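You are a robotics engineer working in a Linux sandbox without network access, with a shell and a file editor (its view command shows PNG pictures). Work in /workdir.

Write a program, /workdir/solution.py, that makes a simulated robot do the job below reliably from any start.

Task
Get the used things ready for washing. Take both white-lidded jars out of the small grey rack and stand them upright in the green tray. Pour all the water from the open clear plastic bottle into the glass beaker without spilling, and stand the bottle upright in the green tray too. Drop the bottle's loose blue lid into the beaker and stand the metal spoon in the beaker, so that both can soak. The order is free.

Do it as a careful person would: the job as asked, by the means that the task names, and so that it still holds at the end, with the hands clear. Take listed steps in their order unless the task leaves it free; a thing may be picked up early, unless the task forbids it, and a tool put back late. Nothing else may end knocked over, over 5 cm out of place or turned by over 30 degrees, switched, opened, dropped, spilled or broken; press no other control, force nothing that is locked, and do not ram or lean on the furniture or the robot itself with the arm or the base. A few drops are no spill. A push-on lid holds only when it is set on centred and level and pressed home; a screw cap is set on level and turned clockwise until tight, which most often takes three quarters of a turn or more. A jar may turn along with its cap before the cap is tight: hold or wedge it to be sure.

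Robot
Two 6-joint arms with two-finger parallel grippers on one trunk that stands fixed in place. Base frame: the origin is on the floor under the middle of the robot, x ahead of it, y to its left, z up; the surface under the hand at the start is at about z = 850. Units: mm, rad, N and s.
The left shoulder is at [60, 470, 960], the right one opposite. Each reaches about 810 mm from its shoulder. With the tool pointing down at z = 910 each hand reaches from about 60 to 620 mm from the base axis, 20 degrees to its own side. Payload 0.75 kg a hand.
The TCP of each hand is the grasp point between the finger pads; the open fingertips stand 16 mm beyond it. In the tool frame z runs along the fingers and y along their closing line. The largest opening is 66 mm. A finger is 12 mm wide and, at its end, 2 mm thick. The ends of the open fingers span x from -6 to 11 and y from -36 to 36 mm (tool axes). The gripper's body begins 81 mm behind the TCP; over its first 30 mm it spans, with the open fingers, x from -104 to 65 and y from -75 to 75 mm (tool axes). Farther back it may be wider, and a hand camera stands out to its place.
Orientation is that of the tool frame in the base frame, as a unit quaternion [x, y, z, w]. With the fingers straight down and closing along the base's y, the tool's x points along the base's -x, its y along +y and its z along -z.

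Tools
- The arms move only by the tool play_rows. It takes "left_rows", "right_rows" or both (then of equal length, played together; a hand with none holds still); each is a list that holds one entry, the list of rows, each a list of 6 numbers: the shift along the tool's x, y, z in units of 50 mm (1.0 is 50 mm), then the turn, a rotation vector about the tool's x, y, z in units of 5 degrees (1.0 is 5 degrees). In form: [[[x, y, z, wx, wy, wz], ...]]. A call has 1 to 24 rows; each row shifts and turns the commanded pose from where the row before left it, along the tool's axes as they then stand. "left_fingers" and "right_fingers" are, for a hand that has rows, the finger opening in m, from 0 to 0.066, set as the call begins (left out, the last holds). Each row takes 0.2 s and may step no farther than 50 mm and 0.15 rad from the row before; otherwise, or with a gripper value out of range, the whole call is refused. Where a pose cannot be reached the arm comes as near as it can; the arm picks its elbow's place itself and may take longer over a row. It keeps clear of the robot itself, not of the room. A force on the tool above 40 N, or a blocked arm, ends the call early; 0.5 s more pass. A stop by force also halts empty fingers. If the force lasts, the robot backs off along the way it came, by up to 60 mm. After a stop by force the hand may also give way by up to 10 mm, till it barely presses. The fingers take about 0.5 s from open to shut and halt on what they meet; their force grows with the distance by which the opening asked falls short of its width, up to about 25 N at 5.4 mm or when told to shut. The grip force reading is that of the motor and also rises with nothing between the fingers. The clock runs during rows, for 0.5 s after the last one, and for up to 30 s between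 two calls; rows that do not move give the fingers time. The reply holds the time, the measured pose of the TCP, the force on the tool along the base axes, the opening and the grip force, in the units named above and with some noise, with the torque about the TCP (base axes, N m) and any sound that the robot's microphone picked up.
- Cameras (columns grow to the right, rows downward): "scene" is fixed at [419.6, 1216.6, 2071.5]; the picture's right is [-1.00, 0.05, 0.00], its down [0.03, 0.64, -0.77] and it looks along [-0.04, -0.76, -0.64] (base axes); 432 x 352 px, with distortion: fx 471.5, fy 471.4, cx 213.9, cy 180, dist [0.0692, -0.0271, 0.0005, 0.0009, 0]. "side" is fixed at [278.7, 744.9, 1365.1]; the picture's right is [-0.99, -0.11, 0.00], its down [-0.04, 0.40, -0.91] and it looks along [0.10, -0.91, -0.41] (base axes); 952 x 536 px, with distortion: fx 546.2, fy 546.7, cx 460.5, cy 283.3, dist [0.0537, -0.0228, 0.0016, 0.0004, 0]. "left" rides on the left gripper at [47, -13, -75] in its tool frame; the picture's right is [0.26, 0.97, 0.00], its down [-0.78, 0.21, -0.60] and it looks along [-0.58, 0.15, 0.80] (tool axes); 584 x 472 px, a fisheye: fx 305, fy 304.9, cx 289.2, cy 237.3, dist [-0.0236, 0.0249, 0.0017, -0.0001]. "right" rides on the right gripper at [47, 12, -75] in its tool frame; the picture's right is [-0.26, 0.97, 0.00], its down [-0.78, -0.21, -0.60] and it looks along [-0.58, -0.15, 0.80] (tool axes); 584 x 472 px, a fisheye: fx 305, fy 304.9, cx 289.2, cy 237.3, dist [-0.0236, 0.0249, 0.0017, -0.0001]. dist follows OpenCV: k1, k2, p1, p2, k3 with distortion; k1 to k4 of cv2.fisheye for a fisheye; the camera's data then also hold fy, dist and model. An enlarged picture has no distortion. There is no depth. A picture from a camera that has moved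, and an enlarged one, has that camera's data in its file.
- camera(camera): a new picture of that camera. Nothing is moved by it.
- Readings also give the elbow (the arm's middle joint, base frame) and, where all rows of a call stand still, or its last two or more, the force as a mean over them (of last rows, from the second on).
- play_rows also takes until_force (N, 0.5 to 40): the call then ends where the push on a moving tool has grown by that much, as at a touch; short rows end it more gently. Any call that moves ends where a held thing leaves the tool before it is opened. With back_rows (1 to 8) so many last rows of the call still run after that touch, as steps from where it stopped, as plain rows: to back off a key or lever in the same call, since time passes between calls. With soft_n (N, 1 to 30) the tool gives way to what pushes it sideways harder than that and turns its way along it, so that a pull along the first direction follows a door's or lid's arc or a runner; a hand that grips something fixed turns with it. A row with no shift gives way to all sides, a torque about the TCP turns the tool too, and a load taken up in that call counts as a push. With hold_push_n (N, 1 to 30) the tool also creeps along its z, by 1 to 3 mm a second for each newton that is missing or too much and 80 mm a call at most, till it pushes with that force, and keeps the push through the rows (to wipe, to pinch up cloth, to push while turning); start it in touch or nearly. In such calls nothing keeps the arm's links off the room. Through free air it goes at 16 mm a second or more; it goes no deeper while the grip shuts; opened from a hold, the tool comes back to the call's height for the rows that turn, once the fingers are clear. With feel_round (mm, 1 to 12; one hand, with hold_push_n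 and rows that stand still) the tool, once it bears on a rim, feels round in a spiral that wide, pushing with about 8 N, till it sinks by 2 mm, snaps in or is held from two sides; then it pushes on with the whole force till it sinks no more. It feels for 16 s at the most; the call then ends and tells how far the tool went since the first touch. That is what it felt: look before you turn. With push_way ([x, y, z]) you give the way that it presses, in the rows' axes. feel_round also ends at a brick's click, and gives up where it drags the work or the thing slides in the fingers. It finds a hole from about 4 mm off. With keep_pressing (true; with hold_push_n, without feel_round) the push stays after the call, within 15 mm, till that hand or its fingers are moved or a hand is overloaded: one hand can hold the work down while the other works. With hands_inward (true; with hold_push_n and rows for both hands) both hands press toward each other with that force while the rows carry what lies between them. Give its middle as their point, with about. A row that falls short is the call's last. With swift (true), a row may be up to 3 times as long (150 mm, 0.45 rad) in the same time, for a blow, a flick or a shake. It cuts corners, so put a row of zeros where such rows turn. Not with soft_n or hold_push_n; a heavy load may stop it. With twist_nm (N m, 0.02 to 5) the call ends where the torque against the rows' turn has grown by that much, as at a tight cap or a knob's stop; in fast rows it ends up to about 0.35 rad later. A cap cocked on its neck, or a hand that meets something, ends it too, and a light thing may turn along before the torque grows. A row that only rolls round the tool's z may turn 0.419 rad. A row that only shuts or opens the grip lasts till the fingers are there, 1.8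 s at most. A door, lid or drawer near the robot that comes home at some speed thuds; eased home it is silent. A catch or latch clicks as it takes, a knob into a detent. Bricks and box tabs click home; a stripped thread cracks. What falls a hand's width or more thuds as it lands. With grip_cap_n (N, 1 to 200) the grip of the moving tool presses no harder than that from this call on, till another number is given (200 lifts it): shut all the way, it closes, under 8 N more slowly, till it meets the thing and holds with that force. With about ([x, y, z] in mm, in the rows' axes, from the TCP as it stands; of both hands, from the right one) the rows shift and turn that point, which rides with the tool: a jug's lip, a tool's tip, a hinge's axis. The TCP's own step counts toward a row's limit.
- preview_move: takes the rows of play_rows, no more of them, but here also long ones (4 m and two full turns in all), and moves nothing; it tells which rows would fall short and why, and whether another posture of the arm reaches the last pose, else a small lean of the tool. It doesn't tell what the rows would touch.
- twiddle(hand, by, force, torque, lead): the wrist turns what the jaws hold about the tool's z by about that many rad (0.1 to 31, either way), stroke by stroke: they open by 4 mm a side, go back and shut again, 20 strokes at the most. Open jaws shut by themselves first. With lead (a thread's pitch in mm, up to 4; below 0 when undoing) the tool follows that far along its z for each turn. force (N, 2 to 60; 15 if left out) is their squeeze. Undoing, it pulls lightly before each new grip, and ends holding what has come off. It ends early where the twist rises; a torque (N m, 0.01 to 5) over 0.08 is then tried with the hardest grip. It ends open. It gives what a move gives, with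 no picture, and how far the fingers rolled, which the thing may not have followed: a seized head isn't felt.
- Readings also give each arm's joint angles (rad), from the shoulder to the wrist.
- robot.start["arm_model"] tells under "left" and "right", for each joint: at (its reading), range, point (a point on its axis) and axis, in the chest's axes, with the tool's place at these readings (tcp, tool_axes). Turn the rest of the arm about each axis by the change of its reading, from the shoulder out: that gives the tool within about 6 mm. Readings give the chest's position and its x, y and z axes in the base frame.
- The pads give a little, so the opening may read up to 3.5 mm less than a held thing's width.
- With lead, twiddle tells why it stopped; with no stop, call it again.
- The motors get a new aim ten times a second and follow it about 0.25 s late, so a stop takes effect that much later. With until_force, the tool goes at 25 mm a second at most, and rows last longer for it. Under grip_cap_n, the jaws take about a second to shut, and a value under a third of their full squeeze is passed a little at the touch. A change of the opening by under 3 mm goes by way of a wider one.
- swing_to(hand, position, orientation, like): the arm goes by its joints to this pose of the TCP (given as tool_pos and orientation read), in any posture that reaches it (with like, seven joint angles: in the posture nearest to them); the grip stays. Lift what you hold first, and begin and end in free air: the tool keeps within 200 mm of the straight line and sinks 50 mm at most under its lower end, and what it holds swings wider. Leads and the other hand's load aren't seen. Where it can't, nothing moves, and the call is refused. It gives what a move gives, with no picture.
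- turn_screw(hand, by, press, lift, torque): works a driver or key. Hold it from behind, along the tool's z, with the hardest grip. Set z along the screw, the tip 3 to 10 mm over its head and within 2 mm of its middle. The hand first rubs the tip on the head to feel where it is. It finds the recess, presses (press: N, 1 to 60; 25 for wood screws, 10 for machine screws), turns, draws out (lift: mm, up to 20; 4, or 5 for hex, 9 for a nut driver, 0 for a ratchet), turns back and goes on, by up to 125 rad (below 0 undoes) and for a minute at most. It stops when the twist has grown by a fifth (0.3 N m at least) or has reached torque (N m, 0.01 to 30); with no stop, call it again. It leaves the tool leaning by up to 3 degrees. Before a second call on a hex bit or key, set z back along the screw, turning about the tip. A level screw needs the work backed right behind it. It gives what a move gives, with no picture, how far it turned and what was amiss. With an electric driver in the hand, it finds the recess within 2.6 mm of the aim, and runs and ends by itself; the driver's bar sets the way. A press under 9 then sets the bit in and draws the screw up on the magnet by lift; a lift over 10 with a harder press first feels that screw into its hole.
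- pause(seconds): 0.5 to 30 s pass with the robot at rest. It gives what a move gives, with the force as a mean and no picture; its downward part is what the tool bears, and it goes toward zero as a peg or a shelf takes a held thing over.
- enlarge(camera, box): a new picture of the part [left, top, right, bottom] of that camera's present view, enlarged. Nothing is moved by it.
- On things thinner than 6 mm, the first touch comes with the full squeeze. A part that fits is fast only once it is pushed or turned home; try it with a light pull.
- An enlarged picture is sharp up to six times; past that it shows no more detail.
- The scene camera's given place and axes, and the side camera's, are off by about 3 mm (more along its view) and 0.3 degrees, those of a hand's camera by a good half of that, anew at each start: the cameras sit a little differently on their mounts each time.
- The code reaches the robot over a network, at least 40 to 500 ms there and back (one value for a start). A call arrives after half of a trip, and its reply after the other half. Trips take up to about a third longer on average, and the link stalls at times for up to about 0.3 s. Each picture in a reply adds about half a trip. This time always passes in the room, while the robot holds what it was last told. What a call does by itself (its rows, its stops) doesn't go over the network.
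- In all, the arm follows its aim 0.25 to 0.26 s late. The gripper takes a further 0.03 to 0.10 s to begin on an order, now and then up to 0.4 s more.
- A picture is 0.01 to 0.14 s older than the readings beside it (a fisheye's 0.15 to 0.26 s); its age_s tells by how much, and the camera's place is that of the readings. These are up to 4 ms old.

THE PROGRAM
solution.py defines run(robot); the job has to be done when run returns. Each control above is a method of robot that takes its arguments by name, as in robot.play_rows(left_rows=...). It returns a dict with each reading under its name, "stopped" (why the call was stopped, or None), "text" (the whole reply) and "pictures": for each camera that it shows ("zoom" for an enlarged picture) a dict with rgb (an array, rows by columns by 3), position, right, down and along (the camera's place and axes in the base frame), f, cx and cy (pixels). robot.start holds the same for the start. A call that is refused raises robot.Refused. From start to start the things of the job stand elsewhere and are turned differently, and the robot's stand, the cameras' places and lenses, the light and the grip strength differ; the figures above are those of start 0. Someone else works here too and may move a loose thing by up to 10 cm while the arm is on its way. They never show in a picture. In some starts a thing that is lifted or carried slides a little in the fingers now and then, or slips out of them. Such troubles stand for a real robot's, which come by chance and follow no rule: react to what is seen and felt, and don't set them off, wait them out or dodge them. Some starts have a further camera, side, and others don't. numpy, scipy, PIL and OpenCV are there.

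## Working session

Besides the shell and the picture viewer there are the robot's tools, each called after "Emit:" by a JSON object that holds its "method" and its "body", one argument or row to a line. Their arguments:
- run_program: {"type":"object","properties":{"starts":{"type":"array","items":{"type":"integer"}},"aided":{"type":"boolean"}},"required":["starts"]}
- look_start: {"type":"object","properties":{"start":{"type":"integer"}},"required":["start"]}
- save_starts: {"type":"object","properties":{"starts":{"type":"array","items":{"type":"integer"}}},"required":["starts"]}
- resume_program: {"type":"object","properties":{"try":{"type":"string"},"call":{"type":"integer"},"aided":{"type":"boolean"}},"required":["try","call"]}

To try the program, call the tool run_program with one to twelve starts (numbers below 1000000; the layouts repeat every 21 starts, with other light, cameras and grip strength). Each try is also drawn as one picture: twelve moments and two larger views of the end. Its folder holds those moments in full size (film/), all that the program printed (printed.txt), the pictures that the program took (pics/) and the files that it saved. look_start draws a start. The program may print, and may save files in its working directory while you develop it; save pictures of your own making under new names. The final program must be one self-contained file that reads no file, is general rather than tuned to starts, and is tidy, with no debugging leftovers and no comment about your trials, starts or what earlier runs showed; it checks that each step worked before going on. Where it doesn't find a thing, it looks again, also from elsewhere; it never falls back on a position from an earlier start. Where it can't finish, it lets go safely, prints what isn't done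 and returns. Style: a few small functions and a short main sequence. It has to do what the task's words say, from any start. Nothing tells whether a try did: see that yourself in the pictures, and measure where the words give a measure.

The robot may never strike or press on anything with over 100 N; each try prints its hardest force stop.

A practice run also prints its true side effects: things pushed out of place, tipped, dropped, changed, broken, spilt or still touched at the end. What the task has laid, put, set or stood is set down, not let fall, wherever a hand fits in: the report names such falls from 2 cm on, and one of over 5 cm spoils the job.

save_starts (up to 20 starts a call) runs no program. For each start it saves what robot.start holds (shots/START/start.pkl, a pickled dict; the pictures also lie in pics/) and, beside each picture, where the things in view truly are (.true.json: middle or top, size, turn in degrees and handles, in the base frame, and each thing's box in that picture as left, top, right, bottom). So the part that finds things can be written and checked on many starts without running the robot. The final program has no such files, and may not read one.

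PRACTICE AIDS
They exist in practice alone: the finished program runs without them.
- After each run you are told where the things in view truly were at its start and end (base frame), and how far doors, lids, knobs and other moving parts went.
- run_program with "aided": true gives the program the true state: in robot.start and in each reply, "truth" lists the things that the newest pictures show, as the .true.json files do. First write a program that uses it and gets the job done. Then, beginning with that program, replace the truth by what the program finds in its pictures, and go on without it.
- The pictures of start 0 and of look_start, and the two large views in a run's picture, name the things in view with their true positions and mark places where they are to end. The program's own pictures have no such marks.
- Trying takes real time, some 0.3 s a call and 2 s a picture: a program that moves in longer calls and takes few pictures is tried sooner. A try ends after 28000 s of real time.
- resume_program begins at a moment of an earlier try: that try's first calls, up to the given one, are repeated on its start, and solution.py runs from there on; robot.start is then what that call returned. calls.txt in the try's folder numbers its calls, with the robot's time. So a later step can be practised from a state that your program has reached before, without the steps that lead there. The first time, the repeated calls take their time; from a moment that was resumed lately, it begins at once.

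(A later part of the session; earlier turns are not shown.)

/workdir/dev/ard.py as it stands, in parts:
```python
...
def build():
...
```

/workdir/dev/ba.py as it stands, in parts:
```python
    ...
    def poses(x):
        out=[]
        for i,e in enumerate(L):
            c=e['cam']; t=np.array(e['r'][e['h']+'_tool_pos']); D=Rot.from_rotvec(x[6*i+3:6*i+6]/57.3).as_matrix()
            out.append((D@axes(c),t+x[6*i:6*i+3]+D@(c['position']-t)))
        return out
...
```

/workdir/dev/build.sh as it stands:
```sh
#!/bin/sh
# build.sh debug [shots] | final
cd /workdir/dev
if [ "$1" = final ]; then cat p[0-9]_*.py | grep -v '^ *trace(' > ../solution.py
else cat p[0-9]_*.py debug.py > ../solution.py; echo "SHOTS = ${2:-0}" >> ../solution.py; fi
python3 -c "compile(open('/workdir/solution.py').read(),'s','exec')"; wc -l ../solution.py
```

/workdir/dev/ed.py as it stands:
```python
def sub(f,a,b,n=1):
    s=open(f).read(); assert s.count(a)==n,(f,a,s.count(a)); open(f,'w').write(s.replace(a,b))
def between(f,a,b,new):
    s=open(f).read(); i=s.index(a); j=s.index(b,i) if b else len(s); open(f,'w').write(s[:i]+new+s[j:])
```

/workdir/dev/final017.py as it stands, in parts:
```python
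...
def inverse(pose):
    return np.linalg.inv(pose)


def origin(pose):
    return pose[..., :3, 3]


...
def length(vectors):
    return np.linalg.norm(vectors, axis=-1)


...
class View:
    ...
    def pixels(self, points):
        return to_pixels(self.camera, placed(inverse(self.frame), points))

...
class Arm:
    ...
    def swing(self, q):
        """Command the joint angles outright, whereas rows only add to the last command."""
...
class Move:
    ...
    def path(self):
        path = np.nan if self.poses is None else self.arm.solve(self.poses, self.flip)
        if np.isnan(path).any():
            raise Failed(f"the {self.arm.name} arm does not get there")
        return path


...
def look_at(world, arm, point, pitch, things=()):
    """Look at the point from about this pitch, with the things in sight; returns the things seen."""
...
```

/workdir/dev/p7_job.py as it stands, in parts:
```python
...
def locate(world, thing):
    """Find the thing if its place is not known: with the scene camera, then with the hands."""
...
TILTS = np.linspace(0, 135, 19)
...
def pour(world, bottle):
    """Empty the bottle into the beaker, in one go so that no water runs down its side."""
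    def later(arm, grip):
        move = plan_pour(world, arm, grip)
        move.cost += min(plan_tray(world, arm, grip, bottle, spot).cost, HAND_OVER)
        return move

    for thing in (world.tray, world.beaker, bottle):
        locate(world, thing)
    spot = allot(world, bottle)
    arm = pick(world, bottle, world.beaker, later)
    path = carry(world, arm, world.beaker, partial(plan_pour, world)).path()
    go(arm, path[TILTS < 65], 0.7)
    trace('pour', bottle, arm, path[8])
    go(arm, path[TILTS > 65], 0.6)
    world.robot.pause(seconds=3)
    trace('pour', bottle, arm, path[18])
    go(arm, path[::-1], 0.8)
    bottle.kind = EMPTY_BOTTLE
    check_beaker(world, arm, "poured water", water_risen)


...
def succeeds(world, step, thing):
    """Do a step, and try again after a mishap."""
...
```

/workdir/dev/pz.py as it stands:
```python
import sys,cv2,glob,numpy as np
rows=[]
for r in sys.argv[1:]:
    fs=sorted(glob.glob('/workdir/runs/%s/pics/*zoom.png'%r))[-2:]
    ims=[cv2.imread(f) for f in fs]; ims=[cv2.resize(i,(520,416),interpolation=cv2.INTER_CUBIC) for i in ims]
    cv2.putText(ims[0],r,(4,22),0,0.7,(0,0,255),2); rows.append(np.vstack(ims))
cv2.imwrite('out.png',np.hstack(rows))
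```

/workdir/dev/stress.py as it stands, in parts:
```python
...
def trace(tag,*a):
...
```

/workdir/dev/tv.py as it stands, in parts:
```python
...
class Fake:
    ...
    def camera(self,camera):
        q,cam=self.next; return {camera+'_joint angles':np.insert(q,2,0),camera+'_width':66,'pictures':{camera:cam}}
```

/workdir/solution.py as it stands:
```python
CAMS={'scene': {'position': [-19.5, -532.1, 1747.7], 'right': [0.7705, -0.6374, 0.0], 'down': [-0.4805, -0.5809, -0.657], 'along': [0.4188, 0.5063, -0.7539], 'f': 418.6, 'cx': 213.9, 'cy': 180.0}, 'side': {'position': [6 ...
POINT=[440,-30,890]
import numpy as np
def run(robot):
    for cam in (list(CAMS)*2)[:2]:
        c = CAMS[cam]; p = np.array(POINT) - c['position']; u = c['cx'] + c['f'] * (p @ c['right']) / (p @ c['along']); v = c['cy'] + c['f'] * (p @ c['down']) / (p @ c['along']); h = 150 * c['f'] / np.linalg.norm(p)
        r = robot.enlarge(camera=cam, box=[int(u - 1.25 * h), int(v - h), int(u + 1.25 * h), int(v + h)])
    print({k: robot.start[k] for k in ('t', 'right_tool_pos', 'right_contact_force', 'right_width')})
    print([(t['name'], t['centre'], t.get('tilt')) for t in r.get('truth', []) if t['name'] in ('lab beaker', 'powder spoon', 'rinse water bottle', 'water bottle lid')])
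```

Emit:
{"method": "resume_program", "body": {
  "try": "021_start85",
  "call": 46,
  "aided": true
}}

```text
start 85: the program ran to its end; ended at 112 s after 2 calls; force stops 0; side effects: water bottle is still touched; picture: runs/027_start85/film.png
truly, at the start (base frame, mm): rinse water bottle middle [538.0, -228.0, 897.0], turned -179.0 degrees; lab beaker middle [407.0, 11.0, 897.0], turned 14.0 degrees; jar tray top [563.0, -72.0, 854.0], turned -79.0 degrees; slurry jar middle [451.0, 230.0, 878.0], turned -90.0 degrees; sample jar middle [451.0, 150.0, 878.0], turned -50.0 degrees; water bottle lid middle [370.0, 90.0, 855.0], turned -90.0 degrees; powder spoon middle [384.0, -237.0, 857.0], turned 124.0 degrees; emergency stop button middle [630.0, -490.0, 1093.0], slid to 0.0 (shut 0.0, open 8.0); ethanol pump middle [645.0, 500.0, 1046.0], slid to -0.0 (shut 0.0, open 20.0); cell power switch middle [648.0, -490.0, 1016.0], turned to 90.0 degrees (shut 0.0, open 90.0); cell light switch middle [647.0, -435.0, 1016.0], turned to 90.0 degrees (shut 0.0, open 90.0); jar lid middle [451.0, 230.0, 901.0], turned -90.0 degrees; mixer hood middle [550.0, -695.0, 977.0], turned to -0.0 degrees (shut 0.0, open 80.0); next button middle [652.0, -380.0, 1018.0], slid to -0.0 (shut 0.0, open 4.0); mixer cup middle [550.0, -695.0, 940.0], turned to -0.0 degrees (shut 0.0, open 360.0); crucible middle [583.0, -490.0, 872.0], turned -53.0 degrees
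truly, at the end (base frame, mm): rinse water bottle middle [429.0, -142.0, 1090.0], turned 149.0 degrees; lab beaker middle [407.0, 11.0, 897.0], turned 14.0 degrees; jar tray top [563.0, -72.0, 854.0], turned -79.0 degrees; slurry jar middle [451.0, 230.0, 878.0], turned -90.0 degrees; sample jar middle [451.0, 150.0, 878.0], turned -50.0 degrees; water bottle lid middle [370.0, 90.0, 855.0], turned -90.0 degrees; powder spoon middle [384.0, -237.0, 857.0], turned 124.0 degrees; jar tray middle [563.0, -72.0, 864.0], turned -79.0 degrees; back button middle [652.0, -325.0, 1018.0], slid to -0.0 (shut 0.0, open 4.0); next button middle [652.0, -380.0, 1018.0], slid to -0.0 (shut 0.0, open 4.0); jar lid middle [451.0, 150.0, 901.0], turned -50.0 degrees; cell light switch middle [647.0, -435.0, 1016.0], turned to 90.0 degrees (shut 0.0, open 90.0); emergency stop button middle [630.0, -490.0, 1093.0], slid to 0.0 (shut 0.0, open 8.0); crucible middle [583.0, -445.0, 872.0], turned -90.0 degrees; transfer rack middle [470.0, 190.0, 858.0], turned -90.0 degrees; jar lid middle [451.0, 230.0, 901.0], turned -90.0 degrees
truly, parts that move: emergency stop button slides from 0 (shut) to 8 (open) mm: 0 at the start, 0 to 0 on the way, 0 at the end; ethanol pump slides from 0 (shut) to 20 (open) mm: -0 at the start, -0 to -0 on the way, -0 at the end; cell power switch turns from 0 (shut) to 90 (open) degrees: 90 at the start, 90 to 90 on the way, 90 at the end; cell light switch turns from 0 (shut) to 90 (open) degrees: 90 at the start, 90 to 90 on the way, 90 at the end; mixer hood turns from 0 (shut) to 80 (open) degrees: -0 at the start, -0 to -0 on the way, -0 at the end; next button slides from 0 (shut) to 4 (open) mm: -0 at the start, -0 to -0 on the way, -0 at the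 end; mixer cup turns from 0 (shut) to 360 (open) degrees: -0 at the start, -0 to -0 on the way, -0 at the end; back button slides from 0 (shut) to 4 (open) mm: -0 at the start, -0 to -0 on the way, -0 at the end
{'t': 111.7, 'right_tool_pos': [428.5, -144.2, 1087.5], 'right_contact_force': [-14.8, -12.4, -11.5], 'right_width': 48.4}
[('rinse water bottle', [429.0, -142.0, 1090.0], 36), ('lab beaker', [407.0, 11.0, 897.0], 0), ('water bottle lid', [370.0, 90.0, 855.0], 0), ('powder spoon', [384.0, -237.0, 857.0], 0)]
```

```bash
cd /workdir/dev && python3 pz.py 025_start85 026_start85 027_start85
```

```text
(no output)
```

View /workdir/dev/out.png

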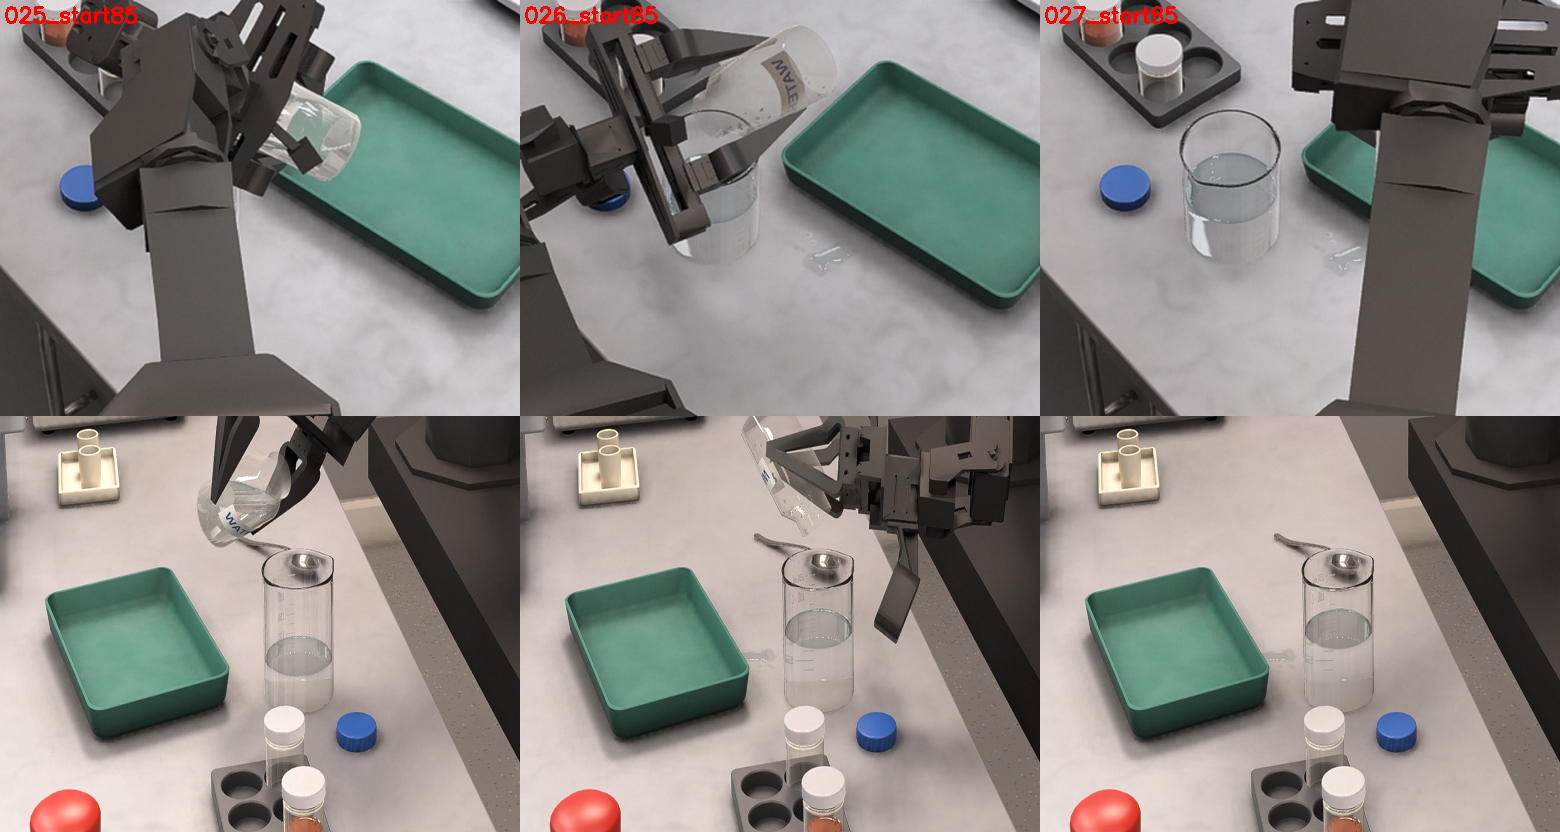

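```bash
cd /workdir/dev && cp final017.py ../solution.py && cat > pud.py <<'E'
import sys,glob,cv2,numpy as np
cells=[]
for pre in sys.argv[1:]:
  for run in sorted(glob.glob('/workdir/runs/%s*'%pre)):
    hand=sorted(glob.glob(run+'/pics/*_left.png')+glob.glob(run+'/pics/*_right.png'))
    if len(hand)<5: continue
    h=cv2.imread(hand[-2])[::-1,::-1][230:450,170:450]; g=cv2.cvtColor(h,cv2.COLOR_BGR2GRAY).astype(np.float32); m=np.median(g)
    c=np.clip((h.astype(np.float32)-np.median(h.reshape(-1,3),0))*3.2+150,0,255).astype(np.uint8)
    c=np.ascontiguousarray(cv2.resize(c,(280,220))); cv2.putText(c,run.split('/')[-1].replace('_start',':'),(4,18),0,0.6,(0,0,255),2); cells.append(c)
cells+=[cells[0]*0]*(-len(cells)%6)
cv2.imwrite('out.png',np.vstack([np.hstack(cells[i:i+6]) for i in range(0,len(cells),6)]))
E
python3 pud.py 016 021
```

```text
(no output)
```

View /workdir/dev/out.png

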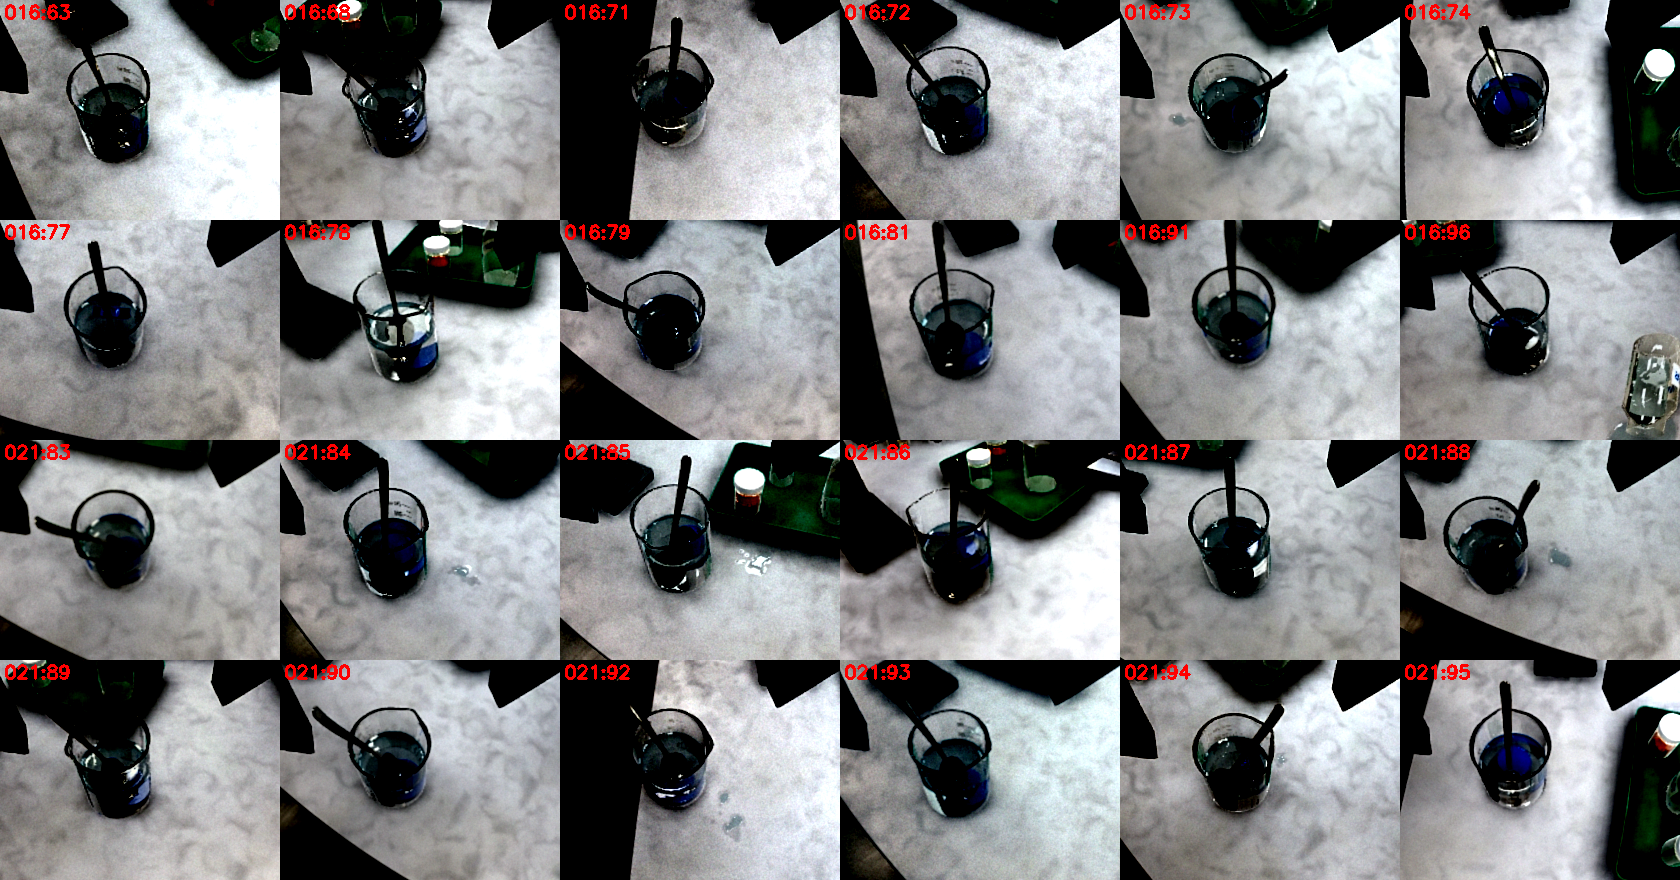

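```bash
cd /workdir/dev && cat > exp_tail.py <<'E'

# ---- pour-only experiment
_plan_pour = plan_pour
def plan_pour(world, arm, grip):
    DBG['pour'] = m = _plan_pour(world, arm, grip); DBG['grip'] = grip
    return m
def _run(robot):
    world = Map(robot); trace('world', world)
    for arm in world.arms: arm.swing(arm.aim)
    for thing in world.things: locate(world, thing)
    succeeds(world, pour, world.bottle)
    other = next(a for a in world.arms if not a.held)
    B = origin(world.beaker.pose); d = origin(DBG['pour'].poses[0] @ inverse(DBG['grip'])) - B; d[2] = 0
    p = B + 50 * d / length(d)
    look_at(world, other, p, 90 * DEG)
    v = world.view; c = v.pixels(p[None])[0].astype(int); im = np.pad(v.camera['rgb'], ((150, 150), (150, 150), (0, 0)))[c[1] + 20:c[1] + 280, c[0] + 20:c[0] + 280]
    cv2.imwrite('puddle.png', im[::-1, ::-1, ::-1])
E
cat > bexp.sh <<'E'
#!/bin/sh
cd /workdir/dev; ./build.sh debug 0; cat exp_tail.py >> ../solution.py
E
chmod +x bexp.sh
cat > pud2.py <<'E'
import sys,glob,cv2,numpy as np
cells=[]
for pre in sys.argv[1:]:
  for f in sorted(glob.glob('/workdir/runs/%s*/puddle.png'%pre)):
    h=cv2.imread(f); c=np.clip((h.astype(np.float32)-np.median(h.reshape(-1,3),0))*2.5+150,0,255).astype(np.uint8)
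    cv2.putText(c,f.split('/')[-2].replace('_start',':'),(4,18),0,0.6,(0,0,255),2); cells.append(c)
cells+=[cells[0]*0]*(-len(cells)%6)
cv2.imwrite('out.png',np.vstack([np.hstack(cells[i:i+6]) for i in range(0,len(cells),6)]))
E
mkdir -p old17 && cp p[0-9]_*.py old17/ && python3 - <<'E'
from ed import *
sub('p7_job.py','go(arm, path[TILTS < 65], 0.7)','go(arm, path[TILTS < 50], 0.7)')
sub('p7_job.py','go(arm, path[TILTS > 65], 0.6)','go(arm, path[TILTS > 50], 0.8)')
sub('p7_job.py',"trace('pour', bottle, arm, path[8])","trace('pour', bottle, arm, path[6])")
E
./bexp.sh
```

```text
1391 ../solution.py
```

Emit:
{"method": "run_program", "body": {
  "starts": [84,85,88,92,93,94],
  "aided": true
}}

```text
start 84: the program ran to its end; ended at 153 s after 55 calls; force stops 0; side effects: water bottle is still touched; picture: runs/028_start84/film.png
truly, at the start (base frame, mm): rinse water bottle middle [480.0, -71.0, 897.0], turned -87.0 degrees; lab beaker middle [351.0, 21.0, 897.0], turned 116.0 degrees; jar tray top [608.0, 80.0, 854.0], turned -100.0 degrees; slurry jar middle [401.0, 280.0, 878.0], turned -90.0 degrees; sample jar middle [401.0, 200.0, 878.0], turned -50.0 degrees; water bottle lid middle [320.0, 140.0, 855.0], turned -90.0 degrees; powder spoon middle [295.0, -204.0, 857.0], turned -78.0 degrees; emergency stop button middle [580.0, -440.0, 1093.0], slid to 0.0 (shut 0.0, open 8.0); mixer hood middle [500.0, -645.0, 977.0], turned to -0.0 degrees (shut 0.0, open 80.0); cell power switch middle [598.0, -440.0, 1016.0], turned to 90.0 degrees (shut 0.0, open 90.0); jar lid middle [401.0, 200.0, 901.0], turned -50.0 degrees; mixer start button middle [384.0, -653.0, 890.0], slid to -0.0 (shut 0.0, open 4.0); cell light switch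 middle [597.0, -385.0, 1016.0], turned to 90.0 degrees (shut 0.0, open 90.0); mixer cup middle [500.0, -645.0, 940.0], turned to -0.0 degrees (shut 0.0, open 360.0); jar lid middle [401.0, 280.0, 901.0], turned -90.0 degrees; mixer time dial middle [379.0, -694.0, 888.0], turned to 0.0 degrees (shut 0.0, open 90.0)
truly, at the end (base frame, mm): rinse water bottle middle [74.0, -813.0, 1151.0], turned 102.0 degrees; lab beaker middle [351.0, 21.0, 897.0], turned 116.0 degrees; jar tray top [608.0, 80.0, 854.0], turned -100.0 degrees; slurry jar middle [401.0, 280.0, 878.0], turned -90.0 degrees; sample jar middle [401.0, 200.0, 878.0], turned -50.0 degrees; water bottle lid middle [320.0, 140.0, 855.0], turned -90.0 degrees; powder spoon middle [295.0, -204.0, 857.0], turned -78.0 degrees; jar lid middle [401.0, 200.0, 901.0], turned -50.0 degrees; jar lid middle [401.0, 280.0, 901.0], turned -90.0 degrees; transfer rack middle [420.0, 240.0, 858.0], turned -90.0 degrees; jar tray middle [608.0, 80.0, 864.0], turned -100.0 degrees; mixer time dial middle [379.0, -694.0, 888.0], turned to 0.0 degrees (shut 0.0, open 90.0); back button middle [602.0, -275.0, 1018.0], slid to -0.0 (shut 0.0, open 4.0); jar lid middle [772.0, 123.0, 934.0], turned 170.0 degrees; jar lid middle [772.0, 162.0, 934.0], turned 80.0 degrees; sample jar middle [772.0, 123.0, 911.0], turned 170.0 degrees
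truly, parts that move: emergency stop button slides from 0 (shut) to 8 (open) mm: 0 at the start, 0 to 0 on the way, 0 at the end; mixer hood turns from 0 (shut) to 80 (open) degrees: -0 at the start, -0 to -0 on the way, -0 at the end; cell power switch turns from 0 (shut) to 90 (open) degrees: 90 at the start, 90 to 90 on the way, 90 at the end; mixer start button slides from 0 (shut) to 4 (open) mm: -0 at the start, -0 to -0 on the way, -0 at the end; cell light switch turns from 0 (shut) to 90 (open) degrees: 90 at the start, 90 to 90 on the way, 90 at the end; mixer cup turns from 0 (shut) to 360 (open) degrees: -0 at the start, -0 to -0 on the way, -0 at the end; mixer time dial turns from 0 (shut) to 90 (open) degrees: 0 at the start, 0 to 0 on the way, 0 at the end; next button slides from 0 (shut) to 4 (open) mm: -0 at the start, -0 to -0 on the way, -0 at the end
robot time 152, real 473, calls 55

start 85: the program ran to its end; ended at 566 s after 299 calls; force stops 0; side effects: water bottle tipped; spilled 44 ml or g; water bottle was dropped, not set down; something was spilt; picture: runs/028_start85/film.png
truly, at the start (base frame, mm): rinse water bottle middle [538.0, -228.0, 897.0], turned -179.0 degrees; lab beaker middle [407.0, 11.0, 897.0], turned 14.0 degrees; jar tray top [563.0, -72.0, 854.0], turned -79.0 degrees; slurry jar middle [451.0, 230.0, 878.0], turned -90.0 degrees; sample jar middle [451.0, 150.0, 878.0], turned -50.0 degrees; water bottle lid middle [370.0, 90.0, 855.0], turned -90.0 degrees; powder spoon middle [384.0, -237.0, 857.0], turned 124.0 degrees; emergency stop button middle [630.0, -490.0, 1093.0], slid to 0.0 (shut 0.0, open 8.0); ethanol pump middle [645.0, 500.0, 1046.0], slid to -0.0 (shut 0.0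, open 20.0); cell power switch middle [648.0, -490.0, 1016.0], turned to 90.0 degrees (shut 0.0, open 90.0); cell light switch middle [647.0, -435.0, 1016.0], turned to 90.0 degrees (shut 0.0, open 90.0); jar lid middle [451.0, 230.0, 901.0], turned -90.0 degrees; mixer hood middle [550.0, -695.0, 977.0], turned to -0.0 degrees (shut 0.0, open 80.0); next button middle [652.0, -380.0, 1018.0], slid to -0.0 (shut 0.0, open 4.0); mixer cup middle [550.0, -695.0, 940.0], turned to -0.0 degrees (shut 0.0, open 360.0); crucible middle [583.0, -490.0, 872.0], turned -53.0 degrees
truly, at the end (base frame, mm): rinse water bottle middle [493.0, -271.0, 876.0], turned -163.0 degrees; lab beaker middle [407.0, 11.0, 897.0], turned 14.0 degrees; jar tray top [563.0, -72.0, 854.0], turned -80.0 degrees; slurry jar middle [451.0, 230.0, 878.0], turned -90.0 degrees; sample jar middle [451.0, 150.0, 878.0], turned -50.0 degrees; water bottle lid middle [370.0, 90.0, 855.0], turned -90.0 degrees; powder spoon middle [384.0, -237.0, 857.0], turned 124.0 degrees; jar lid middle [451.0, 150.0, 901.0], turned -50.0 degrees; jar lid middle [451.0, 230.0, 901.0], turned -90.0 degrees; transfer rack middle [470.0, 190.0, 858.0], turned -90.0 degrees; jar tray middle [563.0, -72.0, 864.0], turned -80.0 degrees; mixer time dial middle [429.0, -744.0, 888.0], turned to 0.0 degrees (shut 0.0, open 90.0)
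truly, parts that move: emergency stop button slides from 0 (shut) to 8 (open) mm: 0 at the start, 0 to 0 on the way, 0 at the end; ethanol pump slides from 0 (shut) to 20 (open) mm: -0 at the start, -0 to -0 on the way, -0 at the end; cell power switch turns from 0 (shut) to 90 (open) degrees: 90 at the start, 90 to 90 on the way, 90 at the end; cell light switch turns from 0 (shut) to 90 (open) degrees: 90 at the start, 90 to 90 on the way, 90 at the end; mixer hood turns from 0 (shut) to 80 (open) degrees: -0 at the start, -0 to -0 on the way, -0 at the end; next button slides from 0 (shut) to 4 (open) mm: -0 at the start, -0 to -0 on the way, -0 at the end; mixer cup turns from 0 (shut) to 360 (open) degrees: -0 at the start, -0 to -0 on the way, -0 at the end; mixer time dial turns from 0 (shut) to 90 (open) degrees: 0 at the start, 0 to 0 on the way, 0 at the end
76 Trouble: the bottle slipped out of the fingers
181 Trouble: the bottle is not to be seen
272 Trouble: the bottle is not to be seen
364 Trouble: the bottle is not to be seen
456 Trouble: the bottle is not to be seen
547 Trouble: the bottle is not to be seen
robot time 566, real 1535, calls 299

start 88: the program ran to its end; ended at 132 s after 51 calls; force stops 0; side effects: water bottle is still touched; picture: runs/028_start88/film.png
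truly, at the start (base frame, mm): rinse water bottle middle [525.0, -202.0, 897.0], turned -112.0 degrees; lab beaker middle [310.0, -52.0, 897.0], turned 94.0 degrees; jar tray top [596.0, 31.0, 854.0], turned -105.0 degrees; slurry jar middle [401.0, 180.0, 878.0], turned -90.0 degrees; sample jar middle [401.0, 100.0, 878.0], turned -50.0 degrees; water bottle lid middle [320.0, 40.0, 855.0], turned -90.0 degrees; powder spoon middle [301.0, -184.0, 857.0], turned -62.0 degrees; ethanol pump middle [595.0, 450.0, 1046.0], slid to -0.0 (shut 0.0, open 20.0); jar lid middle [401.0, 100.0, 901.0], turned -50.0 degrees; ethanol dispenser middle [571.0, 450.0, 936.0], turned -90.0 degrees; jar lid middle [401.0, 180.0, 901.0], turned -90.0 degrees; lab balance side door middle [490.0, 829.0, 1042.0], slid to 0.0 (shut 0.0, open 108.0); grit pot middle [600.0, 575.0, 880.0], turned -90.0 degrees
truly, at the end (base frame, mm): rinse water bottle middle [75.0, -803.0, 1165.0], turned 101.0 degrees; lab beaker middle [310.0, -52.0, 897.0], turned 94.0 degrees; jar tray top [596.0, 31.0, 854.0], turned -105.0 degrees; slurry jar middle [401.0, 180.0, 878.0], turned -90.0 degrees; sample jar middle [401.0, 100.0, 878.0], turned -50.0 degrees; water bottle lid middle [320.0, 40.0, 855.0], turned -90.0 degrees; powder spoon middle [301.0, -184.0, 857.0], turned -62.0 degrees; jar lid middle [401.0, 100.0, 901.0], turned -50.0 degrees; jar lid middle [401.0, 180.0, 901.0], turned -90.0 degrees; transfer rack middle [420.0, 140.0, 858.0], turned -90.0 degrees; jar tray middle [596.0, 31.0, 864.0], turned -105.0 degrees; mixer time dial middle [379.0, -794.0, 888.0], turned to 0.0 degrees (shut 0.0, open 90.0); mixer start button middle [384.0, -753.0, 890.0], slid to -0.0 (shut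 0.0, open 4.0)
truly, parts that move: ethanol pump slides from 0 (shut) to 20 (open) mm: -0 at the start, -0 to -0 on the way, -0 at the end; lab balance side door slides from 0 (shut) to 108 (open) mm: 0 at the start, 0 to 0 on the way, 0 at the end; lab balance tare button slides from 0 (shut) to 2 (open) mm: -0 at the start, -0 to -0 on the way, -0 at the end; mixer start button slides from 0 (shut) to 4 (open) mm: -0 at the start, -0 to -0 on the way, -0 at the end; mixer time dial turns from 0 (shut) to 90 (open) degrees: 0 at the start, 0 to 0 on the way, 0 at the end; back button slides from 0 (shut) to 4 (open) mm: -0 at the start, -0 to -0 on the way, -0 at the end; next button slides from 0 (shut) to 4 (open) mm: -0 at the start, -0 to -0 on the way, -0 at the end; cell light switch turns from 0 (shut) to 90 (open) degrees: 90 at the start, 90 to 90 on the way, 90 at the end
robot time 132, real 423, calls 51

start 92: the program ran to its end; ended at 136 s after 52 calls; force stops 0; side effects: water bottle is still touched; picture: runs/028_start92/film.png
truly, at the start (base frame, mm): rinse water bottle middle [519.0, -196.0, 897.0], turned -148.0 degrees; lab beaker middle [272.0, -65.0, 897.0], turned 180.0 degrees; jar tray top [590.0, 86.0, 854.0], turned 96.0 degrees; slurry jar middle [401.0, 180.0, 878.0], turned -90.0 degrees; sample jar middle [401.0, 100.0, 878.0], turned -50.0 degrees; water bottle lid middle [320.0, 40.0, 855.0], turned -90.0 degrees; powder spoon middle [355.0, -237.0, 857.0], turned -131.0 degrees; ethanol pump middle [595.0, 450.0, 1046.0], slid to -0.0 (shut 0.0, open 20.0); ethanol dispenser middle [571.0, 450.0, 936.0], turned -90.0 degrees; jar lid middle [401.0, 100.0, 901.0], turned -50.0 degrees;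 jar lid middle [401.0, 180.0, 901.0], turned -90.0 degrees; lab balance side door middle [490.0, 829.0, 1042.0], slid to 0.0 (shut 0.0, open 108.0); grit pot middle [600.0, 575.0, 880.0], turned -90.0 degrees
truly, at the end (base frame, mm): rinse water bottle middle [82.0, -802.0, 1150.0], turned 47.0 degrees; lab beaker middle [272.0, -65.0, 897.0], turned 180.0 degrees; jar tray top [590.0, 86.0, 854.0], turned 96.0 degrees; slurry jar middle [401.0, 180.0, 878.0], turned -90.0 degrees; sample jar middle [401.0, 100.0, 878.0], turned -50.0 degrees; water bottle lid middle [320.0, 40.0, 855.0], turned -90.0 degrees; powder spoon middle [355.0, -237.0, 857.0], turned -131.0 degrees; jar lid middle [401.0, 100.0, 901.0], turned -50.0 degrees; jar lid middle [401.0, 180.0, 901.0], turned -90.0 degrees; transfer rack middle [420.0, 140.0, 858.0], turned -90.0 degrees; jar tray middle [590.0, 86.0, 864.0], turned 96.0 degrees; mixer time dial middle [379.0, -794.0, 888.0], turned to 0.0 degrees (shut 0.0, open 90.0)
truly, parts that move: ethanol pump slides from 0 (shut) to 20 (open) mm: -0 at the start, -0 to -0 on the way, -0 at the end; lab balance side door slides from 0 (shut) to 108 (open) mm: 0 at the start, 0 to 0 on the way, 0 at the end; lab balance tare button slides from 0 (shut) to 2 (open) mm: -0 at the start, -0 to -0 on the way, -0 at the end; mixer start button slides from 0 (shut) to 4 (open) mm: -0 at the start, -0 to -0 on the way, -0 at the end; mixer time dial turns from 0 (shut) to 90 (open) degrees: 0 at the start, 0 to 0 on the way, 0 at the end; mixer hood turns from 0 (shut) to 80 (open) degrees: -0 at the start, -0 to -0 on the way, -0 at the end; mixer cup turns from 0 (shut) to 360 (open) degrees: -0 at the start, -0 to -0 on the way, -0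 at the end; emergency stop button slides from 0 (shut) to 8 (open) mm: 0 at the start, 0 to 0 on the way, 0 at the end
robot time 136, real 404, calls 52

start 93: the program ran to its end; ended at 160 s after 56 calls; force stops 0; side effects: water bottle is still touched; picture: runs/028_start93/film.png
truly, at the start (base frame, mm): rinse water bottle middle [519.0, -69.0, 897.0], turned -91.0 degrees; lab beaker middle [340.0, 45.0, 897.0], turned 116.0 degrees; jar tray top [591.0, 145.0, 854.0], turned -80.0 degrees; slurry jar middle [401.0, 280.0, 878.0], turned -90.0 degrees; sample jar middle [401.0, 200.0, 878.0], turned -50.0 degrees; water bottle lid middle [320.0, 140.0, 855.0], turned -90.0 degrees; powder spoon middle [358.0, -301.0, 857.0], turned 7.0 degrees; emergency stop button middle [580.0, -440.0, 1093.0], slid to 0.0 (shut 0.0, open 8.0); jar lid middle [401.0, 200.0, 901.0], turned -50.0 degrees; mixer hood middle [500.0, -645.0, 977.0], turned to -0.0 degrees (shut 0.0, open 80.0); jar lid middle [401.0, 280.0, 901.0], turned -90.0 degrees; cell power switch middle [598.0, -440.0, 1016.0], turned to 90.0 degrees (shut 0.0, open 90.0); mixer start button middle [384.0, -653.0, 890.0], slid to -0.0 (shut 0.0, open 4.0); cell light switch middle [597.0, -385.0, 1016.0], turned to 90.0 degrees (shut 0.0, open 90.0); mixer cup middle [500.0, -645.0, 940.0], turned to -0.0 degrees (shut 0.0, open 360.0); mixer time dial middle [379.0, -694.0, 888.0], turned to 0.0 degrees (shut 0.0, open 90.0)
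truly, at the end (base frame, mm): rinse water bottle middle [70.0, 787.0, 1128.0], turned 63.0 degrees; lab beaker middle [340.0, 45.0, 897.0], turned 116.0 degrees; jar tray top [591.0, 145.0, 854.0], turned -80.0 degrees; slurry jar middle [401.0, 280.0, 878.0], turned -90.0 degrees; sample jar middle [401.0, 200.0, 878.0], turned -50.0 degrees; water bottle lid middle [320.0, 140.0, 855.0], turned -90.0 degrees; powder spoon middle [358.0, -301.0, 857.0], turned 7.0 degrees; jar lid middle [401.0, 200.0, 901.0], turned -50.0 degrees; transfer rack middle [420.0, 240.0, 858.0], turned -90.0 degrees; jar lid middle [401.0, 280.0, 901.0], turned -90.0 degrees; jar tray middle [591.0, 145.0, 864.0], turned -80.0 degrees; back button middle [602.0, -275.0, 1018.0], slid to -0.0 (shut 0.0, open 4.0); next button middle [602.0, -330.0, 1018.0], slid to -0.0 (shut 0.0, open 4.0)
truly, parts that move: emergency stop button slides from 0 (shut) to 8 (open) mm: 0 at the start, 0 to 0 on the way, 0 at the end; mixer hood turns from 0 (shut) to 80 (open) degrees: -0 at the start, -0 to -0 on the way, -0 at the end; cell power switch turns from 0 (shut) to 90 (open) degrees: 90 at the start, 90 to 90 on the way, 90 at the end; mixer start button slides from 0 (shut) to 4 (open) mm: -0 at the start, -0 to -0 on the way, -0 at the end; cell light switch turns from 0 (shut) to 90 (open) degrees: 90 at the start, 90 to 90 on the way, 90 at the end; mixer cup turns from 0 (shut) to 360 (open) degrees: -0 at the start, -0 to -0 on the way, -0 at the end; mixer time dial turns from 0 (shut) to 90 (open) degrees: 0 at the start, 0 to 0 on the way, 0 at the end; next button slides from 0 (shut) to 4 (open) mm: -0 at the start, -0 to -0 on the way, -0 at the end
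robot time 160, real 464, calls 56

start 94: the program ran to its end; ended at 141 s after 49 calls; force stops 0; side effects: water bottle is still touched; picture: runs/028_start94/film.png
truly, at the start (base frame, mm): rinse water bottle middle [558.0, -234.0, 897.0], turned 165.0 degrees; lab beaker middle [379.0, -139.0, 897.0], turned 163.0 degrees; jar tray top [555.0, 20.0, 854.0], turned -95.0 degrees; slurry jar middle [401.0, 180.0, 878.0], turned -90.0 degrees; sample jar middle [401.0, 100.0, 878.0], turned -50.0 degrees; water bottle lid middle [320.0, 40.0, 855.0], turned -90.0 degrees; powder spoon middle [294.0, -275.0, 857.0], turned 75.0 degrees; ethanol pump middle [595.0, 450.0, 1046.0], slid to -0.0 (shut 0.0, open 20.0); ethanol dispenser middle [571.0, 450.0, 936.0], turned -90.0 degrees; jar lid middle [401.0, 100.0, 901.0], turned -50.0 degrees; jar lid middle [401.0, 180.0, 901.0], turned -90.0 degrees; lab balance side door middle [490.0, 829.0, 1042.0], slid to 0.0 (shut 0.0, open 108.0); grit pot middle [600.0, 575.0, 880.0], turned -90.0 degrees
truly, at the end (base frame, mm): rinse water bottle middle [69.0, -813.0, 1154.0], turned 24.0 degrees; lab beaker middle [379.0, -139.0, 897.0], turned 163.0 degrees; jar tray top [555.0, 20.0, 854.0], turned -95.0 degrees; slurry jar middle [401.0, 180.0, 878.0], turned -90.0 degrees; sample jar middle [401.0, 100.0, 878.0], turned -50.0 degrees; water bottle lid middle [320.0, 40.0, 855.0], turned -90.0 degrees; powder spoon middle [294.0, -275.0, 857.0], turned 75.0 degrees; jar lid middle [401.0, 100.0, 901.0], turned -50.0 degrees; jar lid middle [401.0, 180.0, 901.0], turned -90.0 degrees; transfer rack middle [420.0, 140.0, 858.0], turned -90.0 degrees; jar tray middle [555.0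, 20.0, 864.0], turned -95.0 degrees; mixer time dial middle [379.0, -794.0, 888.0], turned to 0.0 degrees (shut 0.0, open 90.0); mixer start button middle [384.0, -753.0, 890.0], slid to -0.0 (shut 0.0, open 4.0)
truly, parts that move: ethanol pump slides from 0 (shut) to 20 (open) mm: -0 at the start, -0 to -0 on the way, -0 at the end; lab balance side door slides from 0 (shut) to 108 (open) mm: 0 at the start, 0 to 0 on the way, 0 at the end; lab balance tare button slides from 0 (shut) to 2 (open) mm: -0 at the start, -0 to -0 on the way, -0 at the end; mixer start button slides from 0 (shut) to 4 (open) mm: -0 at the start, -0 to -0 on the way, -0 at the end; mixer time dial turns from 0 (shut) to 90 (open) degrees: 0 at the start, 0 to 0 on the way, 0 at the end; mixer hood turns from 0 (shut) to 80 (open) degrees: -0 at the start, -0 to -0 on the way, -0 at the end; mixer cup turns from 0 (shut) to 360 (open) degrees: -0 at the start, -0 to -0 on the way, -0 at the end; back button slides from 0 (shut) to 4 (open) mm: -0 at the start, -0 to -0 on the way, -0 at the end
robot time 141, real 439, calls 49
```

```bash
cd /workdir/dev && python3 pud2.py 028; for s in 84 85 88 92 93 94; do grep -h -e ' pour ' -e 'water' /workdir/runs/028_start$s/trace.txt | sed -e 's/  */ /g' | cut -c1-170; done
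```

```text
 97.8 pour bottle call 38 at [407.5 -15.4 982.8] miss [-2.3 -0.6 -3.2] rot 0.5 w 48.4 F [8.7, 7.6, -4.4] q [ 0.8 0.3 1.6 0.7 0.6 -1.7]
108.7 pour bottle call 41 at [ 371.1 11.1 1007.2] miss [-0. -1.2 -1.9] rot 1.1 w 48.0 F [-1.7, -9.3, 1.7] q [ 1.3 0.5 1.5 -1.5 1.1 -0.6]
125.9 water 47.625
 71.8 TRUE moved call 31 rinse water bottle [ 538. -228. 897.] -> [ 542. -228. 897.] tilt 0
 76.5 TRUE moved call 33 rinse water bottle [ 541. -232. 938.] -> [ 493. -271. 876.] tilt 90
 84.3 pour bottle call 36 at [ 349.8 -118.9 975.8] miss [-0.6 0.7 -1.3] rot 0.5 w 49.0 F [-7.0, -14.5, -4.5] q [ 1. 0.1 1.9 -0.4 0.8 -0.2]
 93.0 pour bottle call 38 at [ 327.3 -79.9 1014.3] miss [ 0.7 0.1 -2.5] rot 0.7 w 48.4 F [-1.3, -12.3, 1.9] q [ 1.4 0.7 1.5 -1.4 1.9 -0.5]
108.0 water 46.375
 73.4 TRUE moved call 29 rinse water bottle [ 519. -196. 897.] -> [ 522. -197. 897.] tilt 0
 84.4 pour bottle call 35 at [333.4 -96.8 982.8] miss [-2.9 -1.5 -2. ] rot 0.5 w 47.4 F [13.2, 9.8, -2.9] q [ 0.7 0.1 1.9 0.8 0.7 -2.1]
 95.0 pour bottle call 38 at [ 292.2 -78.5 1007.2] miss [-0.7 -0.5 1.5] rot 0.9 w 47.3 F [1.6, 0.6, 4.8] q [ 1.4 0.2 2.1 -1.7 1. -0.3]
112.1 water 53.75
101.9 pour bottle call 39 at [414.2 85.5 982.8] miss [ 0.2 -0.4 -2.2] rot 0.7 w 47.5 F [15.6, -11.9, -3.4] q [ 0.7 0.3 1.7 0.7 0.8 -2. ]
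113.2 pour bottle call 42 at [ 373. 67.2 1007.2] miss [-0.5 1. -1.9] rot 1.2 w 47.1 F [0.0, 1.1, 4.0] q [ 1.3 0.3 2. -1.9 0.9 -0.4]
129.7 water 54.75
 90.6 pour bottle call 33 at [ 434.6 -196.9 975.8] miss [-1. 0.8 -2.7] rot 0.3 w 50.3 F [10.8, 6.9, -2.0] q [ 0.7 0.1 1.9 -0.1 0.7 -1. ]
101.1 pour bottle call 36 at [ 404.5 -163.4 1014.3] miss [ 0.9 -0.3 0.5] rot 0.8 w 50.0 F [-1.5, -7.7, 3.3] q [ 1.2 0.4 1.9 -1.8 1.6 -0.2]
115.5 water 43.125
```

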